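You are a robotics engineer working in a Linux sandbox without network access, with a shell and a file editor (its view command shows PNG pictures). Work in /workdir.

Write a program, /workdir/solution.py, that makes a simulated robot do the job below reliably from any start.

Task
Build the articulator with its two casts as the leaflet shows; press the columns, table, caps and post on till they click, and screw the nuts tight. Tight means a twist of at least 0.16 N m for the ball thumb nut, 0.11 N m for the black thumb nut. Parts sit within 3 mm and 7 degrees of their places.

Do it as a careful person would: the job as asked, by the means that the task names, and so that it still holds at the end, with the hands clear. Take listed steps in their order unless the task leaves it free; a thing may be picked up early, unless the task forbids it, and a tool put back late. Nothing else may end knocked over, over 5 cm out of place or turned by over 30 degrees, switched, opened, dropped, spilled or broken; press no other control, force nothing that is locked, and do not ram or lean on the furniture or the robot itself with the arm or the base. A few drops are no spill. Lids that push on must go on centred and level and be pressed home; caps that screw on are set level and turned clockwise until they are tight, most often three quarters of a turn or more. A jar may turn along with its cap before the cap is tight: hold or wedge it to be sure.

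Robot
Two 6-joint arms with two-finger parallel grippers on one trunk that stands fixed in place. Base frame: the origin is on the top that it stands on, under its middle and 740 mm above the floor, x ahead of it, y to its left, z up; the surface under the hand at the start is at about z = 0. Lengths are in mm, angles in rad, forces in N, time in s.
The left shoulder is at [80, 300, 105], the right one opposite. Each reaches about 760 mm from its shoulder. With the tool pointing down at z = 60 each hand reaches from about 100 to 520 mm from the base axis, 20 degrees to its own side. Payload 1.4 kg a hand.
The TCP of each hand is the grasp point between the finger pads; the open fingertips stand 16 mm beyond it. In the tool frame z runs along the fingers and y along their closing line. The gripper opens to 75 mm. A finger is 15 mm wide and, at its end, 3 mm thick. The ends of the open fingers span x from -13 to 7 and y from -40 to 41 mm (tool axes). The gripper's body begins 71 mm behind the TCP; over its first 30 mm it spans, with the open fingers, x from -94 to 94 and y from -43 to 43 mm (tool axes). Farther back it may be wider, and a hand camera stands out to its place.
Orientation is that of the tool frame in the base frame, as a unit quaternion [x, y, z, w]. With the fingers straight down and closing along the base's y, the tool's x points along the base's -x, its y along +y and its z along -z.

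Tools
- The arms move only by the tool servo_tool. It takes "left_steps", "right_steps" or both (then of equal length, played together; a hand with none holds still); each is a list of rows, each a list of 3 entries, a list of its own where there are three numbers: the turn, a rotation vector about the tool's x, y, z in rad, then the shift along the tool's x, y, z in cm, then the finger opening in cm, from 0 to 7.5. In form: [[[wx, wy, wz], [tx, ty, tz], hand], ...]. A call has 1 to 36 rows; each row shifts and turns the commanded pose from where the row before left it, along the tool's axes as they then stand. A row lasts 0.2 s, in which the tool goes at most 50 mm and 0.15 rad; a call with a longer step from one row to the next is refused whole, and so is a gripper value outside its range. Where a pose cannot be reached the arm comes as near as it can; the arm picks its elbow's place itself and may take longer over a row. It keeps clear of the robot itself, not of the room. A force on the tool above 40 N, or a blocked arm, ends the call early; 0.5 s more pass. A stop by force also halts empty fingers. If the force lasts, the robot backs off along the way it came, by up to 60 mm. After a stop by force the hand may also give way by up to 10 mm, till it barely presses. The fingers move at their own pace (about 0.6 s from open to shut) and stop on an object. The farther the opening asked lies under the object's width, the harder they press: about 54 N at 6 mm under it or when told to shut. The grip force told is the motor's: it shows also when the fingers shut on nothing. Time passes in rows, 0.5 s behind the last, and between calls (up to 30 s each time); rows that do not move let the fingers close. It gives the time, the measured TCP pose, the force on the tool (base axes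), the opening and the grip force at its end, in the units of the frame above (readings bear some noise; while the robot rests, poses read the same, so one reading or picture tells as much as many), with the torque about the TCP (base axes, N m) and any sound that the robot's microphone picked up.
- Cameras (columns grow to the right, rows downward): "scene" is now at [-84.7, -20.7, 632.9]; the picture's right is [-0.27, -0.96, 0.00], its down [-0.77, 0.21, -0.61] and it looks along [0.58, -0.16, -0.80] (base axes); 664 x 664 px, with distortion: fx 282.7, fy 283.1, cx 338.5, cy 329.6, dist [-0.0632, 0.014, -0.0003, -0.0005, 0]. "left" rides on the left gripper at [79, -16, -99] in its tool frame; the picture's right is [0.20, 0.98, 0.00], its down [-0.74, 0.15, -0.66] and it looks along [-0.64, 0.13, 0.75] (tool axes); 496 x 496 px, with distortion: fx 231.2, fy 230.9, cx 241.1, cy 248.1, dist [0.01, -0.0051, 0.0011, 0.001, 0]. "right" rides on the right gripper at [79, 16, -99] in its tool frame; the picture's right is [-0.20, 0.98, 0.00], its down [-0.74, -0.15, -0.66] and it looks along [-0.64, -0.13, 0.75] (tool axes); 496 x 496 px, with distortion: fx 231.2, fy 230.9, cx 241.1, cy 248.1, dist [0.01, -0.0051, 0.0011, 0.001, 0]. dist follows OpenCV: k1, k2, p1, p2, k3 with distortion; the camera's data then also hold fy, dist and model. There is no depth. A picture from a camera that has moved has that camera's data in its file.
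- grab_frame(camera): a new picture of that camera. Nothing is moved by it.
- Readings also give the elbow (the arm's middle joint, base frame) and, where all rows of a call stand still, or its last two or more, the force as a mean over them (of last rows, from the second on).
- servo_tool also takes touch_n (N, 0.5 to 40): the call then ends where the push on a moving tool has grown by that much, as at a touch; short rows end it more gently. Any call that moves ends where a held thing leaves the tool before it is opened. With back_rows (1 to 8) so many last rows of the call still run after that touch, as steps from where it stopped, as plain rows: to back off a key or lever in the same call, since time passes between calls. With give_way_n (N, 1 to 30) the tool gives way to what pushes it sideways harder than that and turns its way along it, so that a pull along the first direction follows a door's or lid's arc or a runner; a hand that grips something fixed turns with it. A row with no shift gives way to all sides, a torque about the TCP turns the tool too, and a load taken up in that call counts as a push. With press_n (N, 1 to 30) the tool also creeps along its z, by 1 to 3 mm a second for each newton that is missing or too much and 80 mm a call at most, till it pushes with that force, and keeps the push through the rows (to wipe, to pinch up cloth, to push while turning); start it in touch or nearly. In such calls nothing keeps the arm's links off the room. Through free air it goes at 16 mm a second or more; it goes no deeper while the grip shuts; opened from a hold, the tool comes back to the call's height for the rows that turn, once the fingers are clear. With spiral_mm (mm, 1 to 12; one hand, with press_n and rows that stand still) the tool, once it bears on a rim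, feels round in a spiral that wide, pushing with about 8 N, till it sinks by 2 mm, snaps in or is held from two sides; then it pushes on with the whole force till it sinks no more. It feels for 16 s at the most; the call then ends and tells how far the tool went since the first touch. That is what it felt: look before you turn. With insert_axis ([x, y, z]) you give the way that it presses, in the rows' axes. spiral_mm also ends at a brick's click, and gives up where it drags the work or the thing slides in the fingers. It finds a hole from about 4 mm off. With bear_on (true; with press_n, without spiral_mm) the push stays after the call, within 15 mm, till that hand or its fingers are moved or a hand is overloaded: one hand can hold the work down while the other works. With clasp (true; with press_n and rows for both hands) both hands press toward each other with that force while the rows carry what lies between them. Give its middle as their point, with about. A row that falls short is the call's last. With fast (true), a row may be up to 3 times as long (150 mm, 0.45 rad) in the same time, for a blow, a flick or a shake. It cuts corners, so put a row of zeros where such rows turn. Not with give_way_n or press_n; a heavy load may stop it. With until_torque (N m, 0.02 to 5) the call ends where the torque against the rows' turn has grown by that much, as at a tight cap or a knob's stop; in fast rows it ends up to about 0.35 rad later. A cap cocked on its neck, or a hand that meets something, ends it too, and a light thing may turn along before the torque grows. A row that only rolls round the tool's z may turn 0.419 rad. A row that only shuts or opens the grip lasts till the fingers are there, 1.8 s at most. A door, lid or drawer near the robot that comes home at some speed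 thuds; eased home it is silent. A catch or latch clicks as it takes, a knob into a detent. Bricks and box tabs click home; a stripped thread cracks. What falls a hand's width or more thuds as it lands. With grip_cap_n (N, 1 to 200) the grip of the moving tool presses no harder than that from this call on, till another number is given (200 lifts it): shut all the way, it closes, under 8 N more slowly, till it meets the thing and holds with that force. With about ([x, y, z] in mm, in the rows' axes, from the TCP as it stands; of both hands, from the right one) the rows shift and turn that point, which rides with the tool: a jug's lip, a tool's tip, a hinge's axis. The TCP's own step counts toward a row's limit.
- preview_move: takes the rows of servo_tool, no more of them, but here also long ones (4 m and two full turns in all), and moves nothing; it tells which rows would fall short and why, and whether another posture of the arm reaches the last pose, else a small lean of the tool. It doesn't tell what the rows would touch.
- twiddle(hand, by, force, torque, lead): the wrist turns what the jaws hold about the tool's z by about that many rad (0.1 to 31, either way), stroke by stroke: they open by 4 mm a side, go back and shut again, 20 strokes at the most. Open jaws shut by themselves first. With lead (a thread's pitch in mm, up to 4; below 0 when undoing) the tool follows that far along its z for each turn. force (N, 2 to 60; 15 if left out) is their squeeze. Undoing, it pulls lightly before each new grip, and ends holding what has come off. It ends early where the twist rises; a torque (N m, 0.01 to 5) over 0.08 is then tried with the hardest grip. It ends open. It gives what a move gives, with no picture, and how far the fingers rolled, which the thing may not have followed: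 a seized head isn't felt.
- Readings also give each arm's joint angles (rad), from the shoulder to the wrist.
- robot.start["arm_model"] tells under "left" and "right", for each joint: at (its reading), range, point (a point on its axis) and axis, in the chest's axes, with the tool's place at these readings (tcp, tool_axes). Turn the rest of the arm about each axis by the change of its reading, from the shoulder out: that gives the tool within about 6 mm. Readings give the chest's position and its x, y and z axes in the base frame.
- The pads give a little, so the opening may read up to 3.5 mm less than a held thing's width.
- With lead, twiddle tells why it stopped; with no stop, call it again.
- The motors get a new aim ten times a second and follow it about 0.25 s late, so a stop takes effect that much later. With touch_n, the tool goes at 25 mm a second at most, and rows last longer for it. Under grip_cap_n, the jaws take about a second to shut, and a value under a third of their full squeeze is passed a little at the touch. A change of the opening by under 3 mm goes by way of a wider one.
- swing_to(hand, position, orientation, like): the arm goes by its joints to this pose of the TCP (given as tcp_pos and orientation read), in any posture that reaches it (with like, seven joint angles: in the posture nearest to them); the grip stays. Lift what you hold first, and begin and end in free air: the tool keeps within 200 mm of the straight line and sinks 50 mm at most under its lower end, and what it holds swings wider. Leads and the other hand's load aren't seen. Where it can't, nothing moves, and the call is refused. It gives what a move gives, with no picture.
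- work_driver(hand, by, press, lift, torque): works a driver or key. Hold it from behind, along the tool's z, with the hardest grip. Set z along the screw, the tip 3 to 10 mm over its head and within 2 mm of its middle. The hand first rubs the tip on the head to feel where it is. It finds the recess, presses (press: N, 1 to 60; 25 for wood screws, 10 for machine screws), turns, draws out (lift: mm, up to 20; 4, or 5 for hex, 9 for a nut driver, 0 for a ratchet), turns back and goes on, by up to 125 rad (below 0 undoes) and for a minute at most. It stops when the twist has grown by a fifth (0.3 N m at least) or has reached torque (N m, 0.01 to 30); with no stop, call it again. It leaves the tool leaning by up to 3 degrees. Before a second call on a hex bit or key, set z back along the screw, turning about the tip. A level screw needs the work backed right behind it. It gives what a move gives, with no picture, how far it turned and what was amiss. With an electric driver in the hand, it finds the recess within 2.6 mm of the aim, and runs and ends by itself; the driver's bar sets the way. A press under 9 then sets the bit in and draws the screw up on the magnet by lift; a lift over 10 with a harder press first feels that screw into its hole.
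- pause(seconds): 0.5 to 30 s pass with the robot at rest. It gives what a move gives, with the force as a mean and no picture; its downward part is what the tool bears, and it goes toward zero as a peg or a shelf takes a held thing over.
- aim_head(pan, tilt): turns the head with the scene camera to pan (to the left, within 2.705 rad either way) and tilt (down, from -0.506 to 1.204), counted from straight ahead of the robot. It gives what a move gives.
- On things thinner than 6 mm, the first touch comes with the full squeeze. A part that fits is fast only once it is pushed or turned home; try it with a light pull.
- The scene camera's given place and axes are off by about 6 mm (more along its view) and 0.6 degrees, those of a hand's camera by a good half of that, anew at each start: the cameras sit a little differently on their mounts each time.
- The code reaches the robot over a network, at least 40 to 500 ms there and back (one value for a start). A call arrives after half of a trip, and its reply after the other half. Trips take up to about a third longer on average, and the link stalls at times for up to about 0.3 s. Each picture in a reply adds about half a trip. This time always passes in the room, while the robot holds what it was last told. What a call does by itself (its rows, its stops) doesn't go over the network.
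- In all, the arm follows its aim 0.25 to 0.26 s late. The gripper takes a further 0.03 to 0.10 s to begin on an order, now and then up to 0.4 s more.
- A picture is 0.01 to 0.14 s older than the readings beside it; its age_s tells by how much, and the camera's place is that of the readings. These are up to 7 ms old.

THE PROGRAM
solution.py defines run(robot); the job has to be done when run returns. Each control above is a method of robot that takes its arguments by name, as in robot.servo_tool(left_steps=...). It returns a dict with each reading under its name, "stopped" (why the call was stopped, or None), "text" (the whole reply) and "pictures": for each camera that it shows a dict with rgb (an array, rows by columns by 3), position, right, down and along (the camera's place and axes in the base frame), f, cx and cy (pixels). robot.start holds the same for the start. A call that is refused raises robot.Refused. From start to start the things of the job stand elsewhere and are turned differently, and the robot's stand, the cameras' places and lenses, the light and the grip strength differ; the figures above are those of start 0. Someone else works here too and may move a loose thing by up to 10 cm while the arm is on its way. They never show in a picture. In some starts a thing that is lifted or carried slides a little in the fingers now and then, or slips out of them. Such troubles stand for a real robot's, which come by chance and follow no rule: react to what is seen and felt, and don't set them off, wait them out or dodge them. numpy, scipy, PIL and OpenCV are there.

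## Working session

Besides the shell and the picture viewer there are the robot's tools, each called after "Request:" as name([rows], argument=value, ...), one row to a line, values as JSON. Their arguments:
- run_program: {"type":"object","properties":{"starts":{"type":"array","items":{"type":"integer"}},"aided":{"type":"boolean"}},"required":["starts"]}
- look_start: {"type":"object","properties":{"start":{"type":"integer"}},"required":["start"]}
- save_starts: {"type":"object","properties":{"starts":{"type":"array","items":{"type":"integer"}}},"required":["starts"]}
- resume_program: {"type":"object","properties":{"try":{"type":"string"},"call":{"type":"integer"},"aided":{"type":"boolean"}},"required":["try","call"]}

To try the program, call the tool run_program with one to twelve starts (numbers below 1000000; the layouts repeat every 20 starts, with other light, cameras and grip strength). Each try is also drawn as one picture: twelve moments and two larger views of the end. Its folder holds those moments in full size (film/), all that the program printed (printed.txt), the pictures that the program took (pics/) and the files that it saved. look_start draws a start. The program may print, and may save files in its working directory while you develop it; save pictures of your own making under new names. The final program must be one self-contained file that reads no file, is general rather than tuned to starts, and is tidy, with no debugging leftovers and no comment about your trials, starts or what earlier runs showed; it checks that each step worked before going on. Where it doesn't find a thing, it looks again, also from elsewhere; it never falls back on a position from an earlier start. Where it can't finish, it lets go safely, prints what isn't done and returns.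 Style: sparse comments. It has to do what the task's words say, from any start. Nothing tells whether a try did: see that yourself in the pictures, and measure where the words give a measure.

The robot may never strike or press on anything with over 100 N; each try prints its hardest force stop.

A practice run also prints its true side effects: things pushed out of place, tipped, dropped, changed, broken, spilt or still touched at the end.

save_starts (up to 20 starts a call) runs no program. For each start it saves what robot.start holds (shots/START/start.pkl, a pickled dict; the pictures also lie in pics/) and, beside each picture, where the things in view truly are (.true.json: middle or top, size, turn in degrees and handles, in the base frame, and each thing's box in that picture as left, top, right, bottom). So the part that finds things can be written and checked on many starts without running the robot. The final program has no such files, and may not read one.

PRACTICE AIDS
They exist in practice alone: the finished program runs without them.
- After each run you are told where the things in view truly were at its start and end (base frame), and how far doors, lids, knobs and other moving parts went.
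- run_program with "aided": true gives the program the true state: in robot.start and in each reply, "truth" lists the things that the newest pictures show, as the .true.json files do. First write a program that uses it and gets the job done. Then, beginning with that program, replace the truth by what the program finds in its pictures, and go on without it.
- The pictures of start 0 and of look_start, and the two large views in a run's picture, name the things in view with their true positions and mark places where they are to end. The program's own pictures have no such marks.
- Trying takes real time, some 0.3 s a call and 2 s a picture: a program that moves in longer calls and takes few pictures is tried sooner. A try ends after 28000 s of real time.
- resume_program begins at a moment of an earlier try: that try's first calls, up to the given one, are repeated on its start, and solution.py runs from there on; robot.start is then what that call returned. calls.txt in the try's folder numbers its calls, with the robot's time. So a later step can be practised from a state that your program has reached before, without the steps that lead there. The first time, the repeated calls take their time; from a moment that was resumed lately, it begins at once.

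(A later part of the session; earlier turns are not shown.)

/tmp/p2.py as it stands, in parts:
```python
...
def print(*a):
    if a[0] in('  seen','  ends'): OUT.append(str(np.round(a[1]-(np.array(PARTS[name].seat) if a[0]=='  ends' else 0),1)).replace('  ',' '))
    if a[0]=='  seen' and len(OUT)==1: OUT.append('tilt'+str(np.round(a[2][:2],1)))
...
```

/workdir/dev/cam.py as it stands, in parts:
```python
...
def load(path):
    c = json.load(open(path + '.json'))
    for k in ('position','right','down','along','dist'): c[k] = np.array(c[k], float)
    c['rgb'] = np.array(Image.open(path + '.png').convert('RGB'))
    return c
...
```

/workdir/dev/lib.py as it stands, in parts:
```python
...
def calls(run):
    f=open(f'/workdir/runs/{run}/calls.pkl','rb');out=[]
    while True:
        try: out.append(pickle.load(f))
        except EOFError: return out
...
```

Request:
run_program(starts=[24,25,26,27,28,29,30,31,32,33,34,35])

```text
start 24: the program ran to its end; ended at 690 s after 294 calls; force stops 0; side effects: none; picture: runs/017_start24/film.png
truly, at the start (base frame, mm): cross bar middle [230.0, 55.0, 13.0], turned -90.0 degrees; green mounting plate middle [225.0, -200.0, 16.0], turned -90.0 degrees; yellow lower cast middle [230.0, -297.0, 28.0], turned -90.0 degrees; pink wax bite middle [327.0, 60.0, 14.0], turned -90.0 degrees; orange mounting plate middle [320.0, -240.0, 22.0], turned -90.0 degrees; upper frame middle [372.0, -360.0, 21.0], turned -90.0 degrees; yellow lock pin middle [415.0, -170.0, 37.0], turned -90.0 degrees; yellow lock pin middle [415.0, -210.0, 37.0], turned -90.0 degrees; incisal pin middle [416.0, -250.0, 73.0], turned -89.0 degrees; red column middle [420.0, 155.0, 51.0], turned -90.0 degrees; blue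 column middle [420.0, 220.0, 51.0], turned -90.0 degrees; ball thumb nut middle [360.0, 155.0, 24.0], turned -90.0 degrees; ball thumb nut middle [360.0, 220.0, 24.0], turned -90.0 degrees; incisal table middle [300.0, 155.0, 14.0], turned -90.0 degrees; black thumb nut middle [405.0, -50.0, 15.0], turned -90.0 degrees; teal condyle cap middle [240.0, 160.0, 14.0], turned -90.0 degrees
truly, at the end (base frame, mm): cross bar middle [310.0, -84.0, 99.0], turned -90.0 degrees; green mounting plate middle [250.0, -85.0, 34.0], turned -90.0 degrees; yellow lower cast middle [230.0, -297.0, 28.0], turned -90.0 degrees; pink wax bite middle [327.0, 60.0, 14.0], turned -90.0 degrees; blue upper cast middle [230.0, -394.0, 32.0], turned -90.0 degrees; orange mounting plate middle [320.0, -240.0, 22.0], turned -90.0 degrees; upper frame middle [371.0, -360.0, 21.0], turned -90.0 degrees; yellow lock pin middle [415.0, -170.0, 37.0], turned -90.0 degrees; yellow lock pin middle [415.0, -210.0, 37.0], turned -90.0 degrees; incisal pin middle [416.0, -250.0, 73.0], turned -89.0 degrees; red column middle [310.0, -30.0, 69.0], turned -74.0 degrees; blue column middle [310.0, -140.0, 69.0], turned -129.0 degrees; ball thumb nut middle [310.0, -140.0, 120.0], turned -121.0 degrees; ball thumb nut middle [310.0, -30.0, 120.0], turned -85.0 degrees; incisal table middle [192.0, -85.0, 32.0], turned -147.0 degrees; black thumb nut middle [405.0, -50.0, 15.0], turned -90.0 degrees
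the left ball nut is not where it was
the left ball nut is not where it was
missed the left ball nut
the right ball nut does not sit right
the fingers do not get round the lower cast
the fingers do not get round the lower cast
Not done: lower cast, wax bite, upper cast, orange plate, up
t 690 calls 294 cpu 199

start 25: the program ran to its end; ended at 793 s after 301 calls; force stops 0; side effects: none; picture: runs/017_start25/film.png
truly, at the start (base frame, mm): cross bar middle [230.0, 55.0, 13.0], turned -90.0 degrees; green mounting plate middle [225.0, -200.0, 16.0], turned -90.0 degrees; yellow lower cast middle [230.0, -297.0, 28.0], turned -90.0 degrees; pink wax bite middle [327.0, 60.0, 14.0], turned -90.0 degrees; orange mounting plate middle [320.0, -240.0, 22.0], turned -90.0 degrees; upper frame middle [371.0, -360.0, 21.0], turned -90.0 degrees; yellow lock pin middle [415.0, -170.0, 37.0], turned -90.0 degrees; yellow lock pin middle [415.0, -210.0, 37.0], turned -90.0 degrees; incisal pin middle [415.0, -250.0, 73.0], turned -90.0 degrees; red column middle [420.0, 155.0, 51.0], turned -90.0 degrees; blue column middle [420.0, 220.0, 51.0], turned -90.0 degrees; ball thumb nut middle [360.0, 155.0, 24.0], turned -90.0 degrees; ball thumb nut middle [360.0, 220.0, 24.0], turned -90.0 degrees; incisal table middle [300.0, 155.0, 14.0], turned -90.0 degrees; black thumb nut middle [405.0, -50.0, 15.0], turned -90.0 degrees; teal condyle cap middle [240.0, 160.0, 14.0], turned -90.0 degrees
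truly, at the end (base frame, mm): cross bar middle [310.0, -84.0, 99.0], turned -90.0 degrees; green mounting plate middle [225.0, -200.0, 16.0], turned -90.0 degrees; yellow lower cast middle [230.0, -297.0, 28.0], turned -90.0 degrees; pink wax bite middle [327.0, 60.0, 14.0], turned -90.0 degrees; blue upper cast middle [230.0, -394.0, 32.0], turned -90.0 degrees; orange mounting plate middle [320.0, -240.0, 22.0], turned -90.0 degrees; upper frame middle [371.0, -360.0, 21.0], turned -90.0 degrees; yellow lock pin middle [415.0, -170.0, 37.0], turned -90.0 degrees; yellow lock pin middle [415.0, -210.0, 37.0], turned -90.0 degrees; incisal pin middle [415.0, -250.0, 73.0], turned -90.0 degrees; red column middle [310.0, -30.0, 69.0], turned -83.0 degrees; blue column middle [310.0, -140.0, 69.0], turned -141.0 degrees; ball thumb nut middle [310.0, -30.0, 120.0], turned 125.0 degrees; ball thumb nut middle [310.0, -140.0, 120.0], turned 174.0 degrees; incisal table middle [300.0, 155.0, 14.0], turned -90.0 degrees; black thumb nut middle [405.0, -50.0, 15.0], turned -90.0 degrees
missed the left ball nut
missed the left ball nut
missed the left ball nut
missed the left ball nut
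missed the left ball nut
missed the right ball nut
Not done: right ball nut, green plate, incisal table, lower 
t 793 calls 301 cpu 136

start 26: the program ran to its end; ended at 1193 s after 526 calls; force stops 0; side effects: none; picture: runs/017_start26/film.png
truly, at the start (base frame, mm): cross bar middle [230.0, 55.0, 13.0], turned -90.0 degrees; green mounting plate middle [225.0, -200.0, 16.0], turned -90.0 degrees; yellow lower cast middle [230.0, -297.0, 28.0], turned -90.0 degrees; pink wax bite middle [327.0, 60.0, 14.0], turned -90.0 degrees; blue upper cast middle [230.0, -394.0, 32.0], turned -90.0 degrees; orange mounting plate middle [320.0, -240.0, 22.0], turned -90.0 degrees; upper frame middle [372.0, -360.0, 21.0], turned -90.0 degrees; yellow lock pin middle [415.0, -170.0, 37.0], turned -90.0 degrees; yellow lock pin middle [415.0, -210.0, 37.0], turned -90.0 degrees; incisal pin middle [417.0, -248.0, 73.0], turned -81.0 degrees; red column middle [420.0, 155.0, 51.0], turned -90.0 degrees; blue column middle [420.0, 220.0, 51.0], turned -90.0 degrees; ball thumb nut middle [360.0, 155.0, 24.0], turned -90.0 degrees; ball thumb nut middle [360.0, 220.0, 24.0], turned -90.0 degrees; incisal table middle [300.0, 155.0, 14.0], turned -90.0 degrees; black thumb nut middle [405.0, -50.0, 15.0], turned -90.0 degrees
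truly, at the end (base frame, mm): cross bar middle [310.0, -85.0, 99.0], turned -90.0 degrees; green mounting plate middle [250.0, -85.0, 34.0], turned -91.0 degrees; yellow lower cast middle [250.0, -85.0, 55.0], turned -91.0 degrees; pink wax bite middle [251.0, -86.0, 77.0], turned -91.0 degrees; blue upper cast middle [250.0, -86.0, 102.0], turned -91.0 degrees; orange mounting plate middle [250.0, -86.0, 132.0], turned -91.0 degrees; upper frame middle [252.0, -85.0, 139.0], turned -90.0 degrees; yellow lock pin middle [311.0, -56.0, 124.0], turned -74.0 degrees; yellow lock pin middle [311.0, -113.0, 124.0], turned -38.0 degrees; incisal pin middle [192.0, -85.0, 103.0], turned -36.0 degrees; red column middle [310.0, -30.0, 69.0], turned -67.0 degrees; blue column middle [310.0, -140.0, 69.0], turned -124.0 degrees; ball thumb nut middle [310.0, -30.0, 120.0], turned -152.0 degrees; ball thumb nut middle [310.0, -140.0, 120.0], turned 164.0 degrees; incisal table middle [192.0, -85.0, 32.0], turned 172.0 degrees; black thumb nut middle [244.0, -86.0, 144.0], turned -153.0 degrees
the green plate is not where it was
the green plate is not where it was
this is the black nut
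the fingers do not get round the lower cast
the fingers do not get round the lower cast
the fingers do not get round the lower cast
The articulator is built.
t 1194 calls 526 cpu 299

start 27: the program ran to its end; ended at 641 s after 260 calls; force stops 0; side effects: none; picture: runs/017_start27/film.png
truly, at the start (base frame, mm): cross bar middle [230.0, 55.0, 13.0], turned -90.0 degrees; green mounting plate middle [225.0, -200.0, 16.0], turned -90.0 degrees; yellow lower cast middle [230.0, -297.0, 28.0], turned -90.0 degrees; pink wax bite middle [327.0, 60.0, 14.0], turned -90.0 degrees; blue upper cast middle [230.0, -394.0, 32.0], turned -90.0 degrees; orange mounting plate middle [320.0, -240.0, 22.0], turned -90.0 degrees; upper frame middle [372.0, -360.0, 21.0], turned -90.0 degrees; yellow lock pin middle [415.0, -170.0, 37.0], turned -90.0 degrees; yellow lock pin middle [415.0, -210.0, 37.0], turned -90.0 degrees; incisal pin middle [417.0, -250.0, 73.0], turned -80.0 degrees; red column middle [420.0, 155.0, 51.0], turned -90.0 degrees; blue column middle [420.0, 220.0, 51.0], turned -90.0 degrees; ball thumb nut middle [360.0, 155.0, 24.0], turned -90.0 degrees; ball thumb nut middle [360.0, 220.0, 24.0], turned -90.0 degrees; incisal table middle [300.0, 155.0, 14.0], turned -90.0 degrees; black thumb nut middle [405.0, -50.0, 15.0], turned -90.0 degrees
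truly, at the end (base frame, mm): cross bar middle [310.0, -85.0, 99.0], turned -90.0 degrees; green mounting plate middle [250.0, -85.0, 34.0], turned -90.0 degrees; yellow lower cast middle [230.0, -297.0, 28.0], turned -90.0 degrees; pink wax bite middle [327.0, 60.0, 14.0], turned -90.0 degrees; blue upper cast middle [230.0, -394.0, 32.0], turned -90.0 degrees; orange mounting plate middle [320.0, -240.0, 22.0], turned -90.0 degrees; upper frame middle [372.0, -360.0, 21.0], turned -90.0 degrees; yellow lock pin middle [415.0, -170.0, 37.0], turned -90.0 degrees; yellow lock pin middle [415.0, -210.0, 37.0], turned -90.0 degrees; incisal pin middle [417.0, -250.0, 73.0], turned -80.0 degrees; red column middle [310.0, -30.0, 69.0], turned -77.0 degrees; blue column middle [310.0, -140.0, 69.0], turned -131.0 degrees; ball thumb nut middle [310.0, -140.0, 120.0], turned -139.0 degrees; ball thumb nut middle [310.0, -30.0, 120.0], turned 155.0 degrees; incisal table middle [192.0, -85.0, 32.0], turned -122.0 degrees; black thumb nut middle [405.0, -50.0, 15.0], turned -90.0 degrees
the left ball nut is not where it was
the fingers do not get round the lower cast
the fingers do not get round the lower cast
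the fingers do not get round the lower cast
the fingers do not get round the lower cast
the fingers do not get round the lower cast
Not done: lower cast, wax bite, upper cast, orange plate, up
t 641 calls 260 cpu 156

start 28: the program ran to its end; ended at 550 s after 204 calls; force stops 0; side effects: none; picture: runs/017_start28/film.png
truly, at the start (base frame, mm): cross bar middle [230.0, 55.0, 13.0], turned -90.0 degrees; green mounting plate middle [225.0, -200.0, 16.0], turned -90.0 degrees; yellow lower cast middle [230.0, -297.0, 28.0], turned -90.0 degrees; pink wax bite middle [327.0, 60.0, 14.0], turned -90.0 degrees; orange mounting plate middle [320.0, -240.0, 22.0], turned -90.0 degrees; upper frame middle [372.0, -360.0, 21.0], turned -90.0 degrees; yellow lock pin middle [415.0, -170.0, 37.0], turned -90.0 degrees; yellow lock pin middle [415.0, -210.0, 37.0], turned -90.0 degrees; incisal pin middle [416.0, -248.0, 73.0], turned -89.0 degrees; red column middle [420.0, 155.0, 51.0], turned -90.0 degrees; blue column middle [420.0, 220.0, 51.0], turned -90.0 degrees; ball thumb nut middle [360.0, 155.0, 24.0], turned -90.0 degrees; ball thumb nut middle [360.0, 220.0, 24.0], turned -90.0 degrees; incisal table middle [300.0, 155.0, 14.0], turned -90.0 degrees; black thumb nut middle [405.0, -50.0, 15.0], turned -90.0 degrees; teal condyle cap middle [240.0, 160.0, 14.0], turned -90.0 degrees
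truly, at the end (base frame, mm): cross bar middle [310.0, -85.0, 99.0], turned -90.0 degrees; green mounting plate middle [250.0, -85.0, 34.0], turned -89.0 degrees; yellow lower cast middle [230.0, -297.0, 28.0], turned -90.0 degrees; pink wax bite middle [327.0, 60.0, 14.0], turned -90.0 degrees; blue upper cast middle [230.0, -394.0, 32.0], turned -90.0 degrees; orange mounting plate middle [320.0, -240.0, 22.0], turned -90.0 degrees; upper frame middle [371.0, -360.0, 21.0], turned -90.0 degrees; yellow lock pin middle [415.0, -170.0, 37.0], turned -90.0 degrees; yellow lock pin middle [415.0, -210.0, 37.0], turned -90.0 degrees; incisal pin middle [416.0, -248.0, 73.0], turned -89.0 degrees; red column middle [310.0, -30.0, 69.0], turned -58.0 degrees; blue column middle [310.0, -140.0, 69.0], turned -143.0 degrees; ball thumb nut middle [310.0, -140.0, 120.0], turned -142.0 degrees; ball thumb nut middle [310.0, -30.0, 120.0], turned -124.0 degrees; incisal table middle [300.0, 155.0, 14.0], turned -90.0 degrees; black thumb nut middle [405.0, -50.0, 15.0], turned -90.0 degrees
the left ball nut is not where it was
no free way for the right hand
no free way for the right hand
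no free way for the right hand
no free way for the right hand
no free way for the right hand
Not done: incisal table, lower cast, wax bite, upper cast, o
t 550 calls 204 cpu 134

start 29: the program ran to its end; ended at 502 s after 192 calls; force stops 0; side effects: none; picture: runs/017_start29/film.png
truly, at the start (base frame, mm): cross bar middle [230.0, 55.0, 13.0], turned -90.0 degrees; green mounting plate middle [225.0, -200.0, 16.0], turned -90.0 degrees; yellow lower cast middle [230.0, -297.0, 28.0], turned -90.0 degrees; pink wax bite middle [327.0, 60.0, 14.0], turned -90.0 degrees; orange mounting plate middle [320.0, -240.0, 22.0], turned -90.0 degrees; upper frame middle [372.0, -360.0, 21.0], turned -90.0 degrees; yellow lock pin middle [415.0, -170.0, 37.0], turned -90.0 degrees; yellow lock pin middle [415.0, -210.0, 37.0], turned -90.0 degrees; incisal pin middle [417.0, -248.0, 73.0], turned -84.0 degrees; red column middle [420.0, 155.0, 51.0], turned -90.0 degrees; blue column middle [420.0, 220.0, 51.0], turned -90.0 degrees; ball thumb nut middle [360.0, 155.0, 24.0], turned -90.0 degrees; ball thumb nut middle [360.0, 220.0, 24.0], turned -90.0 degrees; incisal table middle [300.0, 155.0, 14.0], turned -90.0 degrees; black thumb nut middle [405.0, -50.0, 15.0], turned -90.0 degrees; teal condyle cap middle [240.0, 160.0, 14.0], turned -90.0 degrees
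truly, at the end (base frame, mm): cross bar middle [309.0, -84.0, 99.0], turned -90.0 degrees; green mounting plate middle [225.0, -200.0, 16.0], turned -90.0 degrees; yellow lower cast middle [230.0, -297.0, 28.0], turned -90.0 degrees; pink wax bite middle [327.0, 60.0, 14.0], turned -90.0 degrees; blue upper cast middle [230.0, -394.0, 32.0], turned -90.0 degrees; orange mounting plate middle [320.0, -240.0, 22.0], turned -90.0 degrees; upper frame middle [371.0, -360.0, 21.0], turned -90.0 degrees; yellow lock pin middle [415.0, -170.0, 37.0], turned -90.0 degrees; yellow lock pin middle [415.0, -210.0, 37.0], turned -90.0 degrees; incisal pin middle [417.0, -248.0, 73.0], turned -84.0 degrees; red column middle [310.0, -30.0, 69.0], turned -73.0 degrees; blue column middle [310.0, -140.0, 69.0], turned -141.0 degrees; ball thumb nut middle [310.0, -30.0, 120.0], turned 156.0 degrees; ball thumb nut middle [360.0, 220.0, 24.0], turned -90.0 degrees; incisal table middle [300.0, 155.0, 14.0], turned -90.0 degrees; black thumb nut middle [405.0, -50.0, 15.0], turned -90.0 degrees
missed the left ball nut
the fingers do not get round the left ball nut
missed the left ball nut
missed the left ball nut
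missed the left ball nut
missed the left ball nut
Not done: left ball nut, right ball nut, green plate, incisa
t 502 calls 192 cpu 101

start 30: the program ran to its end; ended at 752 s after 313 calls; force stops 0; side effects: none; picture: runs/017_start30/film.png
truly, at the start (base frame, mm): cross bar middle [230.0, 55.0, 13.0], turned -90.0 degrees; green mounting plate middle [225.0, -200.0, 16.0], turned -90.0 degrees; yellow lower cast middle [230.0, -297.0, 28.0], turned -90.0 degrees; pink wax bite middle [327.0, 60.0, 14.0], turned -90.0 degrees; orange mounting plate middle [320.0, -240.0, 22.0], turned -90.0 degrees; upper frame middle [371.0, -360.0, 21.0], turned -90.0 degrees; yellow lock pin middle [415.0, -170.0, 37.0], turned -90.0 degrees; yellow lock pin middle [415.0, -210.0, 37.0], turned -90.0 degrees; incisal pin middle [415.0, -248.0, 73.0], turned -90.0 degrees; red column middle [420.0, 155.0, 51.0], turned -90.0 degrees; blue column middle [420.0, 220.0, 51.0], turned -90.0 degrees; ball thumb nut middle [360.0, 155.0, 24.0], turned -90.0 degrees; ball thumb nut middle [360.0, 220.0, 24.0], turned -90.0 degrees; incisal table middle [300.0, 155.0, 14.0], turned -90.0 degrees; black thumb nut middle [405.0, -50.0, 15.0], turned -90.0 degrees; teal condyle cap middle [240.0, 160.0, 14.0], turned -90.0 degrees
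truly, at the end (base frame, mm): cross bar middle [310.0, -85.0, 99.0], turned -90.0 degrees; green mounting plate middle [250.0, -85.0, 34.0], turned -90.0 degrees; yellow lower cast middle [230.0, -297.0, 28.0], turned -90.0 degrees; pink wax bite middle [327.0, 60.0, 14.0], turned -90.0 degrees; blue upper cast middle [230.0, -394.0, 32.0], turned -90.0 degrees; orange mounting plate middle [320.0, -240.0, 22.0], turned -90.0 degrees; upper frame middle [371.0, -360.0, 21.0], turned -90.0 degrees; yellow lock pin middle [415.0, -170.0, 37.0], turned -90.0 degrees; yellow lock pin middle [415.0, -210.0, 37.0], turned -90.0 degrees; incisal pin middle [416.0, -248.0, 73.0], turned -90.0 degrees; red column middle [310.0, -30.0, 69.0], turned -84.0 degrees; blue column middle [310.0, -140.0, 69.0], turned -121.0 degrees; ball thumb nut middle [310.0, -30.0, 120.0], turned -150.0 degrees; ball thumb nut middle [310.0, -140.0, 120.0], turned -169.0 degrees; incisal table middle [192.0, -85.0, 32.0], turned -142.0 degrees; black thumb nut middle [405.0, -49.0, 15.0], turned -90.0 degrees
missed the right ball nut
this is the black nut
the fingers do not get round the lower cast
the fingers do not get round the lower cast
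the fingers do not get round the lower cast
the fingers do not get round the lower cast
Not done: lower cast, wax bite, upper cast, orange plate, up
t 752 calls 313 cpu 174

start 31: the program ran to its end; ended at 798 s after 337 calls; force stops 0; side effects: none; picture: runs/017_start31/film.png
truly, at the start (base frame, mm): cross bar middle [230.0, 55.0, 13.0], turned -90.0 degrees; green mounting plate middle [225.0, -200.0, 16.0], turned -90.0 degrees; yellow lower cast middle [230.0, -297.0, 28.0], turned -90.0 degrees; pink wax bite middle [327.0, 60.0, 14.0], turned -90.0 degrees; orange mounting plate middle [320.0, -240.0, 22.0], turned -90.0 degrees; upper frame middle [372.0, -360.0, 21.0], turned -90.0 degrees; yellow lock pin middle [415.0, -170.0, 37.0], turned -90.0 degrees; yellow lock pin middle [415.0, -210.0, 37.0], turned -90.0 degrees; incisal pin middle [415.0, -252.0, 73.0], turned -90.0 degrees; red column middle [420.0, 155.0, 51.0], turned -90.0 degrees; blue column middle [420.0, 220.0, 51.0], turned -90.0 degrees; ball thumb nut middle [360.0, 155.0, 24.0], turned -90.0 degrees; ball thumb nut middle [360.0, 220.0, 24.0], turned -90.0 degrees; incisal table middle [300.0, 155.0, 14.0], turned -90.0 degrees; black thumb nut middle [405.0, -50.0, 15.0], turned -90.0 degrees; teal condyle cap middle [240.0, 160.0, 14.0], turned -90.0 degrees
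truly, at the end (base frame, mm): cross bar middle [310.0, -85.0, 99.0], turned -90.0 degrees; green mounting plate middle [250.0, -85.0, 34.0], turned -90.0 degrees; yellow lower cast middle [230.0, -297.0, 28.0], turned -90.0 degrees; pink wax bite middle [327.0, 60.0, 14.0], turned -90.0 degrees; blue upper cast middle [230.0, -394.0, 32.0], turned -90.0 degrees; orange mounting plate middle [320.0, -240.0, 22.0], turned -90.0 degrees; upper frame middle [371.0, -360.0, 21.0], turned -90.0 degrees; yellow lock pin middle [415.0, -170.0, 37.0], turned -90.0 degrees; yellow lock pin middle [415.0, -210.0, 37.0], turned -90.0 degrees; incisal pin middle [416.0, -252.0, 73.0], turned -90.0 degrees; red column middle [310.0, -30.0, 69.0], turned -58.0 degrees; blue column middle [310.0, -140.0, 69.0], turned -136.0 degrees; ball thumb nut middle [310.0, -140.0, 120.0], turned -145.0 degrees; ball thumb nut middle [310.0, -30.0, 120.0], turned -178.0 degrees; incisal table middle [192.0, -85.0, 32.0], turned -132.0 degrees; black thumb nut middle [405.0, -50.0, 15.0], turned -90.0 degrees
the left ball nut is not where it was
the left ball nut is not where it was
missed the left ball nut
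missed the left ball nut
the fingers do not get round the lower cast
the fingers do not get round the lower cast
Not done: lower cast, wax bite, upper cast, orange plate, up
t 798 calls 337 cpu 183

start 32: the program ran to its end; ended at 638 s after 257 calls; force stops 0; side effects: none; picture: runs/017_start32/film.png
truly, at the start (base frame, mm): cross bar middle [230.0, 55.0, 13.0], turned -90.0 degrees; green mounting plate middle [225.0, -200.0, 16.0], turned -90.0 degrees; yellow lower cast middle [230.0, -297.0, 28.0], turned -90.0 degrees; pink wax bite middle [327.0, 60.0, 14.0], turned -90.0 degrees; blue upper cast middle [230.0, -394.0, 32.0], turned -90.0 degrees; orange mounting plate middle [320.0, -240.0, 22.0], turned -90.0 degrees; upper frame middle [372.0, -360.0, 21.0], turned -90.0 degrees; yellow lock pin middle [415.0, -170.0, 37.0], turned -90.0 degrees; yellow lock pin middle [415.0, -210.0, 37.0], turned -90.0 degrees; incisal pin middle [417.0, -252.0, 73.0], turned -73.0 degrees; red column middle [420.0, 155.0, 51.0], turned -90.0 degrees; blue column middle [420.0, 220.0, 51.0], turned -90.0 degrees; ball thumb nut middle [360.0, 155.0, 24.0], turned -90.0 degrees; ball thumb nut middle [360.0, 220.0, 24.0], turned -90.0 degrees; incisal table middle [300.0, 155.0, 14.0], turned -90.0 degrees; black thumb nut middle [405.0, -50.0, 15.0], turned -90.0 degrees
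truly, at the end (base frame, mm): cross bar middle [310.0, -84.0, 99.0], turned -90.0 degrees; green mounting plate middle [250.0, -85.0, 34.0], turned -89.0 degrees; yellow lower cast middle [230.0, -297.0, 28.0], turned -90.0 degrees; pink wax bite middle [327.0, 60.0, 14.0], turned -90.0 degrees; blue upper cast middle [230.0, -394.0, 32.0], turned -90.0 degrees; orange mounting plate middle [320.0, -240.0, 22.0], turned -90.0 degrees; upper frame middle [372.0, -360.0, 21.0], turned -90.0 degrees; yellow lock pin middle [415.0, -170.0, 37.0], turned -90.0 degrees; yellow lock pin middle [415.0, -210.0, 37.0], turned -90.0 degrees; incisal pin middle [417.0, -252.0, 73.0], turned -75.0 degrees; red column middle [310.0, -30.0, 69.0], turned -71.0 degrees; blue column middle [310.0, -140.0, 69.0], turned -136.0 degrees; ball thumb nut middle [310.0, -140.0, 120.0], turned -144.0 degrees; ball thumb nut middle [310.0, -30.0, 120.0], turned -143.0 degrees; incisal table middle [192.0, -85.0, 32.0], turned -101.0 degrees; black thumb nut middle [405.0, -50.0, 15.0], turned -90.0 degrees
the fingers do not get round the lower cast
the fingers do not get round the lower cast
the fingers do not get round the lower cast
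the fingers do not get round the lower cast
the fingers do not get round the lower cast
the fingers do not get round the lower cast
Not done: lower cast, wax bite, upper cast, orange plate, up
t 638 calls 257 cpu 147

start 33: the program ran to its end; ended at 667 s after 260 calls; force stops 0; side effects: none; picture: runs/017_start33/film.png
truly, at the start (base frame, mm): cross bar middle [230.0, 55.0, 13.0], turned -90.0 degrees; green mounting plate middle [225.0, -200.0, 16.0], turned -90.0 degrees; yellow lower cast middle [230.0, -297.0, 28.0], turned -90.0 degrees; pink wax bite middle [327.0, 60.0, 14.0], turned -90.0 degrees; blue upper cast middle [230.0, -394.0, 32.0], turned -90.0 degrees; orange mounting plate middle [320.0, -240.0, 22.0], turned -90.0 degrees; upper frame middle [372.0, -360.0, 21.0], turned -90.0 degrees; yellow lock pin middle [415.0, -170.0, 37.0], turned -90.0 degrees; yellow lock pin middle [415.0, -210.0, 37.0], turned -90.0 degrees; incisal pin middle [417.0, -251.0, 73.0], turned -73.0 degrees; red column middle [420.0, 155.0, 51.0], turned -90.0 degrees; blue column middle [420.0, 220.0, 51.0], turned -90.0 degrees; ball thumb nut middle [360.0, 155.0, 24.0], turned -90.0 degrees; ball thumb nut middle [360.0, 220.0, 24.0], turned -90.0 degrees; incisal table middle [300.0, 155.0, 14.0], turned -90.0 degrees; black thumb nut middle [405.0, -50.0, 15.0], turned -90.0 degrees
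truly, at the end (base frame, mm): cross bar middle [310.0, -85.0, 99.0], turned -90.0 degrees; green mounting plate middle [251.0, -85.0, 34.0], turned -90.0 degrees; yellow lower cast middle [230.0, -297.0, 28.0], turned -90.0 degrees; pink wax bite middle [327.0, 60.0, 14.0], turned -90.0 degrees; blue upper cast middle [230.0, -394.0, 32.0], turned -90.0 degrees; orange mounting plate middle [320.0, -240.0, 22.0], turned -90.0 degrees; upper frame middle [372.0, -360.0, 21.0], turned -90.0 degrees; yellow lock pin middle [415.0, -170.0, 37.0], turned -90.0 degrees; yellow lock pin middle [415.0, -210.0, 37.0], turned -90.0 degrees; incisal pin middle [417.0, -251.0, 73.0], turned -75.0 degrees; red column middle [310.0, -30.0, 69.0], turned -71.0 degrees; blue column middle [310.0, -140.0, 69.0], turned -130.0 degrees; ball thumb nut middle [310.0, -140.0, 120.0], turned -146.0 degrees; ball thumb nut middle [310.0, -30.0, 120.0], turned -158.0 degrees; incisal table middle [192.0, -85.0, 32.0], turned -119.0 degrees; black thumb nut middle [405.0, -50.0, 15.0], turned -90.0 degrees
the fingers do not get round the lower cast
the fingers do not get round the lower cast
the fingers do not get round the lower cast
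the fingers do not get round the lower cast
the fingers do not get round the lower cast
the fingers do not get round the lower cast
Not done: lower cast, wax bite, upper cast, orange plate, up
t 667 calls 260 cpu 156

start 34: the program ran to its end; ended at 645 s after 273 calls; force stops 0; side effects: none; picture: runs/017_start34/film.png
truly, at the start (base frame, mm): cross bar middle [230.0, 55.0, 13.0], turned -90.0 degrees; green mounting plate middle [225.0, -200.0, 16.0], turned -90.0 degrees; yellow lower cast middle [230.0, -297.0, 28.0], turned -90.0 degrees; pink wax bite middle [327.0, 60.0, 14.0], turned -90.0 degrees; orange mounting plate middle [320.0, -240.0, 22.0], turned -90.0 degrees; upper frame middle [372.0, -360.0, 21.0], turned -90.0 degrees; yellow lock pin middle [415.0, -170.0, 37.0], turned -90.0 degrees; yellow lock pin middle [415.0, -210.0, 37.0], turned -90.0 degrees; incisal pin middle [416.0, -248.0, 73.0], turned -88.0 degrees; red column middle [420.0, 155.0, 51.0], turned -90.0 degrees; blue column middle [420.0, 220.0, 51.0], turned -90.0 degrees; ball thumb nut middle [360.0, 155.0, 24.0], turned -90.0 degrees; ball thumb nut middle [360.0, 220.0, 24.0], turned -90.0 degrees; incisal table middle [300.0, 155.0, 14.0], turned -90.0 degrees; black thumb nut middle [405.0, -50.0, 15.0], turned -90.0 degrees; teal condyle cap middle [240.0, 160.0, 14.0], turned -90.0 degrees
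truly, at the end (base frame, mm): cross bar middle [310.0, -85.0, 99.0], turned -91.0 degrees; green mounting plate middle [250.0, -84.0, 34.0], turned -90.0 degrees; yellow lower cast middle [230.0, -297.0, 28.0], turned -90.0 degrees; pink wax bite middle [327.0, 60.0, 14.0], turned -90.0 degrees; blue upper cast middle [230.0, -394.0, 32.0], turned -90.0 degrees; orange mounting plate middle [320.0, -240.0, 22.0], turned -90.0 degrees; upper frame middle [372.0, -360.0, 21.0], turned -90.0 degrees; yellow lock pin middle [415.0, -170.0, 37.0], turned -90.0 degrees; yellow lock pin middle [415.0, -210.0, 37.0], turned -90.0 degrees; incisal pin middle [416.0, -248.0, 73.0], turned -88.0 degrees; red column middle [311.0, -30.0, 69.0], turned -83.0 degrees; blue column middle [310.0, -140.0, 69.0], turned -130.0 degrees; ball thumb nut middle [311.0, -30.0, 120.0], turned 158.0 degrees; ball thumb nut middle [310.0, -140.0, 120.0], turned -155.0 degrees; incisal table middle [193.0, -84.0, 32.0], turned -124.0 degrees; black thumb nut middle [405.0, -50.0, 15.0], turned -90.0 degrees
missed the left ball nut
the fingers do not get round the lower cast
the fingers do not get round the lower cast
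the fingers do not get round the lower cast
the fingers do not get round the lower cast
the fingers do not get round the lower cast
Not done: lower cast, wax bite, upper cast, orange plate, up
t 645 calls 273 cpu 154

start 35: the program ran to its end; ended at 512 s after 196 calls; force stops 0; side effects: none; picture: runs/017_start35/film.png
truly, at the start (base frame, mm): cross bar middle [230.0, 55.0, 13.0], turned -90.0 degrees; green mounting plate middle [225.0, -200.0, 16.0], turned -90.0 degrees; yellow lower cast middle [230.0, -297.0, 28.0], turned -90.0 degrees; pink wax bite middle [327.0, 60.0, 14.0], turned -90.0 degrees; blue upper cast middle [230.0, -394.0, 32.0], turned -90.0 degrees; orange mounting plate middle [320.0, -240.0, 22.0], turned -90.0 degrees; upper frame middle [372.0, -360.0, 21.0], turned -90.0 degrees; yellow lock pin middle [415.0, -170.0, 37.0], turned -90.0 degrees; yellow lock pin middle [415.0, -210.0, 37.0], turned -90.0 degrees; incisal pin middle [416.0, -248.0, 73.0], turned -89.0 degrees; red column middle [420.0, 155.0, 51.0], turned -90.0 degrees; blue column middle [420.0, 220.0, 51.0], turned -90.0 degrees; ball thumb nut middle [360.0, 155.0, 24.0], turned -90.0 degrees; ball thumb nut middle [360.0, 220.0, 24.0], turned -90.0 degrees; incisal table middle [300.0, 155.0, 14.0], turned -90.0 degrees; black thumb nut middle [405.0, -50.0, 15.0], turned -90.0 degrees
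truly, at the end (base frame, mm): cross bar middle [309.0, -84.0, 99.0], turned -90.0 degrees; green mounting plate middle [225.0, -200.0, 16.0], turned -90.0 degrees; yellow lower cast middle [230.0, -297.0, 28.0], turned -90.0 degrees; pink wax bite middle [327.0, 60.0, 14.0], turned -90.0 degrees; blue upper cast middle [230.0, -394.0, 32.0], turned -90.0 degrees; orange mounting plate middle [320.0, -240.0, 22.0], turned -90.0 degrees; upper frame middle [371.0, -360.0, 21.0], turned -90.0 degrees; yellow lock pin middle [415.0, -170.0, 37.0], turned -90.0 degrees; yellow lock pin middle [415.0, -210.0, 37.0], turned -90.0 degrees; incisal pin middle [416.0, -248.0, 73.0], turned -89.0 degrees; red column middle [310.0, -30.0, 69.0], turned -75.0 degrees; blue column middle [310.0, -140.0, 69.0], turned -127.0 degrees; ball thumb nut middle [360.0, 155.0, 24.0], turned -90.0 degrees; ball thumb nut middle [310.0, -30.0, 120.0], turned 124.0 degrees; incisal table middle [300.0, 155.0, 14.0], turned -90.0 degrees; black thumb nut middle [405.0, -50.0, 15.0], turned -90.0 degrees
the left ball nut slipped out of the left hand
missed the left ball nut
missed the left ball nut
missed the left ball nut
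missed the left ball nut
missed the left ball nut
Not done: left ball nut, right ball nut, green plate, incisa
t 512 calls 196 cpu 99
```

```bash
cd /workdir; cat /tmp/r2.txt | cut -c1-200 | grep -cE "SEAT"; grep -E "NOPLAN|LOOP" /tmp/r2.txt | cut -c1-170; pgrep -f rc2.py; echo; cat dev/lg.sh; grep -n "ADD lower cast" runs/017_start27/log.txt | head -3; awk '/ADD lower cast/{n++} n==1||n==2' runs/017_start27/log.txt | cut -c1-260 | head -40
```

```text
106
cross bar 90@[200.  84.] | left teal cap:l0/p0>0>0@[405.  90.] | NOPLAN 2s
cross bar 90@[187.  38.] | NOPLAN 1s
cross bar 90@[176.   9.] | NOPLAN 1s
cross bar 90@[243.   6.] | wax bite:l0/p0>0>0@[255.  90.] | wax bite:l0/p0>0>0@[355.  90.] | wax bite:l0/p0>0>0@[380.  40.] | NOPLAN 6s
cross bar 90@[276.  72.] | wax bite:l0/p0>0>0@[355.  40.] | incisal table:l0/p0>0>0@[405. 190.] | left ball nut:l0/p0>0>0@[230. -10.] | left ball nut:l0/p0>0>0@[355. 165.
wax bite 180@[365.  89.] | l44/p136>93>90@[205.  40.] | NOPLAN 27s
wax bite 90@[171.  -6.] | NOPLAN 1s
wax bite 90@[169.  11.] | NOPLAN 1s
wax bite 90@[373. 112.] | NOPLAN 20s
wax bite 90@[276.  73.] | NOPLAN 1s
upper cast 55@[ 172. -327.] | NOPLAN 17s
black nut 90@[379. -82.] | red cap:r0/p0>0>0@[255.  40.] | NOPLAN 24s
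post 180@[318.   5.] | NOPLAN 30s
red cap 90@[ 371. -133.] | NOPLAN 17s

#!/bin/bash
# usage: lg.sh run [from-pattern] [to-pattern]
f=/workdir/runs/$1/log.txt
if [ -n "$2" ]; then sed -n "/^$2/,/^${3:-ZZZZ}/p" $f; else cat $f; fi | sed -E 's/  +/ /g; s/\[ /[/g; s/ \]/]/g; s/, /,/g; s/\[-?0\.0? -?0\.0? -?0\.0?\]/0/g' | cut -c1-${W:-260}
295:ADD lower cast
305:ADD lower cast
315:ADD lower cast
ADD lower cast
SNAP 211
  plan 2.8s left c1.15 grip0 pitch 48 slant 48 yaw -42
212 t554  l=12rows [-159.3  -99.8   34.9] [-0.13 -0.83 -0.32] g75 -> [216.9, -293.9, 92.0] F [-1.4, 14.2, -1.4] M [0.01, 0.04, -0.06] gap 75.2 0.0
213 LOOK left 0.7s all 0.93 {'lower cast': [0.84, 479.83, 0.94, 0.64]}
214 t556  l=4rows [26.   1.4 23. ] [-0.01 -0.01 -0.02] g75 -> [218.4, -294.7, 65.3] F [1.1, -7.9, 1.1] M [0.06, 0.01, -0.09] gap 75.2 0.0 left hand out of reach, approached as far as the arm can: ro
215 LOOK left 0.4s all 0.83 {}
216 t559  l=5rows [ 9.7 -0.2  7.7] [-0.   -0.   -0.01] g75 -> [218.4, -294.6, 65.3] F [1.0, -5.2, 1.3] M [0.08, -0.02, -0.06] gap 75.2 0.1
217 t560  l=5rows [-28.8  -0.9 -24.2] [0.   0.   0.01] g75 -> [219.2, -296.1, 106.6] F [-1.5, 10.4, -3.1] M [-0.1, 0.05, 0.0] gap 75.2 0.1
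the fingers do not get round the lower cast
ADD lower cast
SNAP 217
  plan 2.4s left c1.17 grip0 pitch 56 slant 56 yaw -41
218 t564  l=2rows [ 4.4 -0.3  0. ] [ 0.   -0.14 -0.01] g75 -> [216.9, -294.1, 97.7] F [0.9, -10.1, 0.8] M [0.08, 0.06, -0.04] gap 75.2 0.1
219 LOOK left 0.5s all 0.91 {'lower cast': [0.79, 496.45, 0.93, 0.63]}
220 t566  l=4rows [31.2  1.6 18.9] [-0.01 -0.01 -0.  ] g75 -> [216.6, -293.5, 89.3] F [0.7, 0.3, 1.5] M [0.1, 0.05, -0.05] gap 75.2 0.0 left hand out of reach, approached as far as the arm can: ro
221 LOOK left 0.5s all 0.87 {}
222 t568  l=13rows [32.   1.4 19.1] [-0.01 -0.   -0.  ] g75 -> [216.5, -293.5, 88.3] F [0.4, 0.4, 2.6] M [0.03, 0.01, -0.03] gap 75.2 0.1 left hand out of reach, approached as far as the arm can: ro
223 t570  l=4rows [-23.5  -1.2 -14.7] [ 0.  0. -0.] g75 -> [216.7, -294.1, 112.8] F [0.4, -0.1, -2.0] M [-0.08, 0.01, -0.03] gap 75.2 0.0
the fingers do not get round the lower cast
```

```bash
cd /workdir; grep -B3 "missed the left ball nut" runs/017_start25/log.txt runs/017_start29/log.txt runs/017_start35/log.txt -h | grep -E "grip_cap" | cut -c1-250
```

```text
124 t325  r=14rows [ 0.6 -0.1  0.6] [-0.   -0.    1.57] g0 grip_cap_n=29.2 until_torque=0.22 -> [321.4, -15.3, 122.1] F [2.5, 3.0, 1.4] M [0.07, -0.01, 0.02] gap 0.0 41.9 stopped in row 14 (right hand): the held thing left the tool
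134 t350  r=14rows [ 0.5 -0.6  1. ] [ 0.   -0.    1.57] g0 grip_cap_n=25.2 until_torque=0.22 -> [319.0, -20.3, 123.3] F [-1.3, 0.4, 1.5] M [-0.01, -0.05, 0.09] gap 14.6 3.6
144 t376  r=16rows [ 1.8 -0.7  4.3] [-0.   -0.    3.66] g0 grip_cap_n=25.2 fast=True -> [316.5, -42.9, 120.1] F [8.7, -4.8, 11.5] M [0.02, 0.14, 0.04] gap 4.8 3.8
151 t395  r=16rows [ 2.9 -0.5  3.7] [ 0.   -0.01  3.67] g0 grip_cap_n=25.2 fast=True -> [316.0, -42.1, 119.9] F [8.2, -4.8, 11.8] M [0.05, 0.14, 0.03] gap 3.7 6.1
164 t435  r=14rows [ 0.6 -0.7  1.3] [ 0.   -0.    1.57] g0 grip_cap_n=25.2 until_torque=0.22 -> [321.0, -14.4, 121.4] F [-3.8, -3.4, -2.5] M [0.04, -0.02, -0.02] gap 0.0 41.0 stopped in row 14 (right hand): the held thing left the tool
119 t320  r=14rows [ 1.2 -1.3  3. ] [0.   0.   1.57] g0 grip_cap_n=25.2 until_torque=0.22 -> [314.7, -11.1, 126.9] F [-3.5, -2.1, 0.1] M [-0.05, 0.02, 0.05] gap 15.8 3.0
138 t363  r=14rows [ 1.2 -0.6  3.8] [0.01 0.   1.57] g0 grip_cap_n=29.2 until_torque=0.22 -> [317.1, -5.4, 123.8] F [1.8, 2.9, 1.3] M [0.01, -0.03, 0.0] gap 0.0 29.5 stopped in row 14 (right hand): the held thing left the tool
151 t395  r=14rows [ 1.3 -1.5  3.1] [0.   0.   1.57] g0 grip_cap_n=29.2 until_torque=0.22 -> [316.7, -6.1, 124.1] F [-4.3, -5.4, -3.5] M [0.07, -0.04, -0.01] gap 0.3 29.6 stopped in row 14 (right hand): the held thing left the tool
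167 t437  r=14rows [ 1.1 -1.1  3. ] [0.01 0.   1.57] g0 grip_cap_n=29.2 until_torque=0.22 -> [317.1, -4.1, 124.1] F [3.1, 3.7, 0.5] M [0.04, -0.03, -0.03] gap 0.0 38.5 stopped in row 14 (right hand): the held thing left the tool
180 t471  r=14rows [ 1.6 -1.2  3.5] [0.   0.   1.57] g0 grip_cap_n=29.2 until_torque=0.22 -> [316.3, -5.8, 124.3] F [-5.7, -6.9, -4.4] M [0.03, -0.06, -0.01] gap 0.0 38.5 stopped in row 14 (right hand): the held thing left the tool
190 t496  r=14rows [ 1.2 -2.   3.2] [0.01 0.   1.57] g0 grip_cap_n=25.2 until_torque=0.22 -> [316.8, -6.4, 123.7] F [-3.7, -2.5, -2.6] M [0.07, 0.0, 0.02] gap 0.0 38.9 stopped in row 14 (right hand): the held thing left the tool
129 t331  r=14rows [-1.2 -2.1  1.8] [ 0.01 -0.    1.57] g0 grip_cap_n=25.2 until_torque=0.22 -> [312.7, -12.8, 123.2] F [3.7, 5.4, 2.5] M [-0.12, 0.24, -0.05] gap 15.5 7.6
151 t393  r=14rows [-1.  -1.6  1.8] [ 0.   -0.    1.57] g0 grip_cap_n=29.2 until_torque=0.22 -> [314.5, -7.9, 122.6] F [-2.6, -3.9, -3.4] M [0.0, -0.03, -0.03] gap 0.0 44.5 stopped in row 14 (right hand): the held thing left the tool
164 t428  r=14rows [-1.1 -1.5  2.1] [0.01 0.   1.57] g0 grip_cap_n=29.2 until_torque=0.22 -> [314.8, -7.2, 121.3] F [4.0, 4.3, 2.6] M [0.03, -0.02, -0.03] gap 0.0 0.1 stopped in row 14 (right hand): the held thing left the tool
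177 t461  r=14rows [-1.2 -1.7  2.2] [ 0.01 -0.    1.57] g0 grip_cap_n=29.2 until_torque=0.22 -> [313.9, -11.0, 121.4] F [-0.8, 3.9, 1.9] M [-0.29, 0.12, 0.09] gap 8.4 0.1
187 t487  r=16rows [-3.2 -4.2  1.3] [ 0.01 -0.01  3.66] g0 grip_cap_n=25.2 fast=True -> [314.0, -36.1, 122.5] F [6.1, -2.7, 10.5] M [-0.1, 0.14, 0.01] gap 8.6 4.1
194 t507  r=16rows [-3.7 -3.5  0. ] [ 0.01 -0.01  3.66] g0 grip_cap_n=25.2 fast=True -> [317.3, -37.8, 122.6] F [-1.7, -2.3, 1.7] M [-0.07, 0.11, -0.01] gap 0.0 0.0 stopped in row 16 (right hand): the held thing left the tool
```

View /workdir/runs/017_start26/film.png

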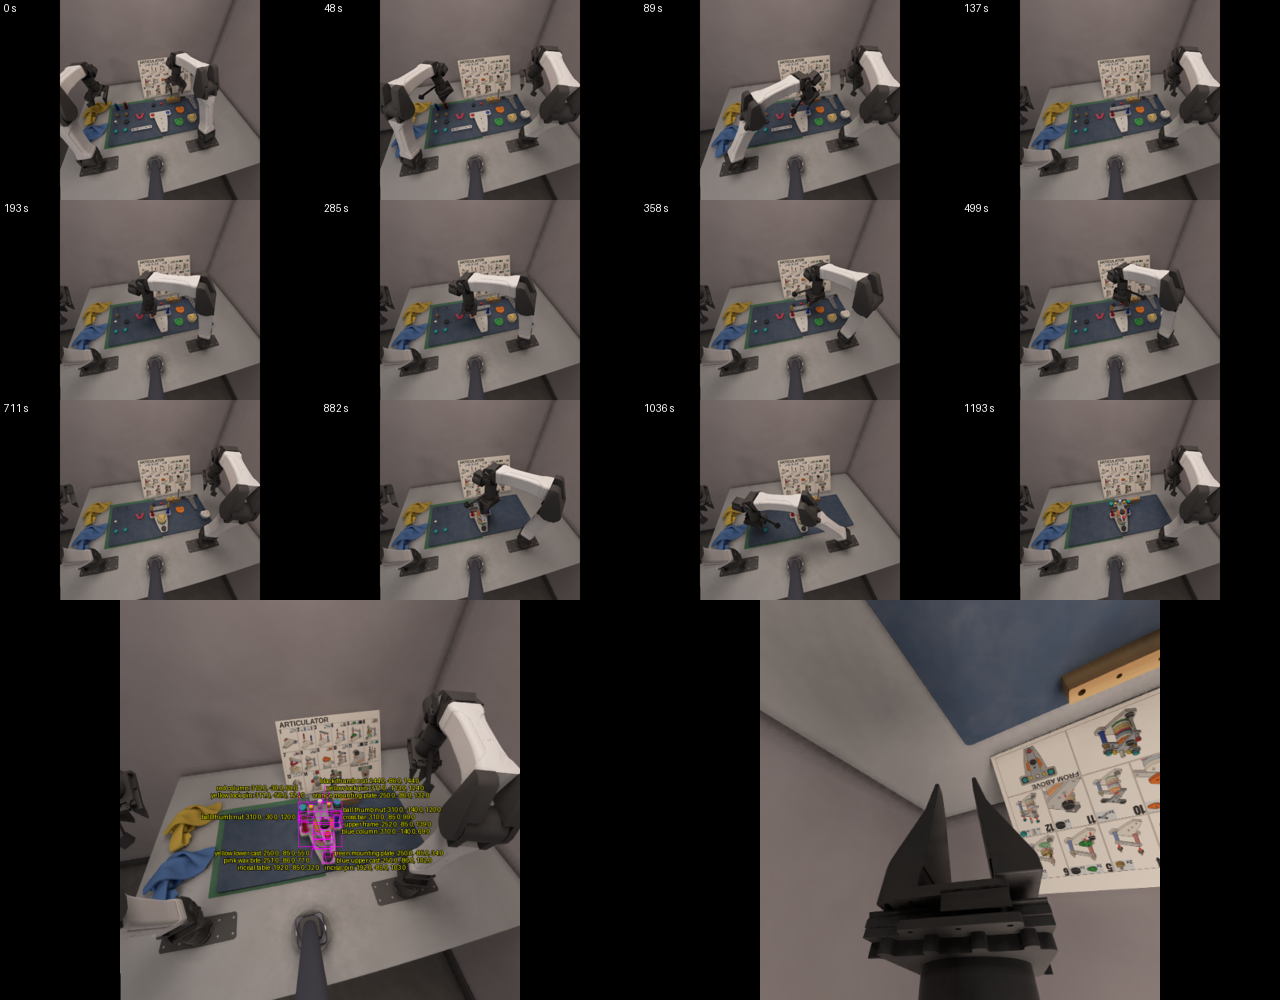

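```bash
cd /workdir; for s in 24 25 26 27 28 29 30 31 32 33 34 35; do d=runs/017_start$s; echo $s $(stat -c %y $d/snap/$(ls $d/snap | head -1) | cut -c12-19) $(stat -c %y $d/ov/$(ls $d/ov | head -1) | cut -c12-19) $(stat -c %y $d/log.txt | cut -c12-19) $(stat -c %y $d/film.png | cut -c12-19) $(tail -1 $d/printed.txt); done; cat > /tmp/t1.py <<'E'
import pickle,glob,re,collections
C=collections.Counter();ex={}
for f in glob.glob('/workdir/runs/017*/calls.pkl'):
    fh=open(f,'rb');pickle.load(fh)
    while 1:
        try:n,k,r=pickle.load(fh)
        except Exception:break
        if r and n=='servo_tool':
            for l in r['text'].split('\n'):
                if l.strip() and not l.startswith(('left_','right_','chest','head','time')) and 'joints allow' not in l:
                    key=re.sub(r'[-0-9.]+','#',l)[:130];C[key]+=1;ex[key]=l[:300]
for k,v in C.most_common():print(v,ex[k])
E
python3 /tmp/t1.py | head -20
```

```text
24 06:48:04 06:45:10 07:18:30 00:00:00 t 690 calls 294 cpu 199
25 06:47:49 06:44:38 07:26:40 00:00:00 t 793 calls 301 cpu 136
26 06:47:18 06:44:37 07:41:02 00:00:00 t 1194 calls 526 cpu 299
27 06:48:25 06:45:14 07:15:53 00:00:00 t 641 calls 260 cpu 156
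28 06:48:16 06:45:13 07:14:06 00:00:00 t 550 calls 204 cpu 134
29 06:48:35 06:45:56 07:13:33 00:00:00 t 502 calls 192 cpu 101
30 06:48:44 06:45:48 07:22:03 00:00:00 t 752 calls 313 cpu 174
31 06:47:40 06:44:37 07:26:53 00:00:00 t 798 calls 337 cpu 183
32 06:48:24 06:45:13 07:15:04 00:00:00 t 638 calls 257 cpu 147
33 06:48:43 06:45:49 07:17:32 00:00:00 t 667 calls 260 cpu 156
34 06:47:25 06:44:36 07:17:57 00:00:00 t 645 calls 273 cpu 154
35 06:48:37 06:45:51 07:13:05 00:00:00 t 512 calls 196 cpu 99
69 left hand out of reach, approached as far as the arm can: row 4 (row 4: the arm would meet the robot's body; short by 4.0 mm and 0.0 rad)
36 heard: snap
22 stopped in row 16 (right hand): the held thing left the tool; the commanded pose is now the measured one
13 stopped in row 7 (right hand): the torque grew by the amount asked; the commanded pose is now the measured one
4 stopped in row 13 (right hand): the force on the tool changed by as much as was asked; the commanded pose now lies on the row's line, as far along as the tool got
3 stopped in row 10 (left hand): the force on the tool changed by as much as was asked; the commanded pose now lies on the row's line, as far along as the tool got
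1 right hand out of reach, approached as far as the arm can: row 1 (row 1: the arm can't take that pose from this posture; short by 0.0 mm and 0.052 rad)
1 stopped in row 7 (left hand): the held thing left the tool; the commanded pose is now the measured one
```

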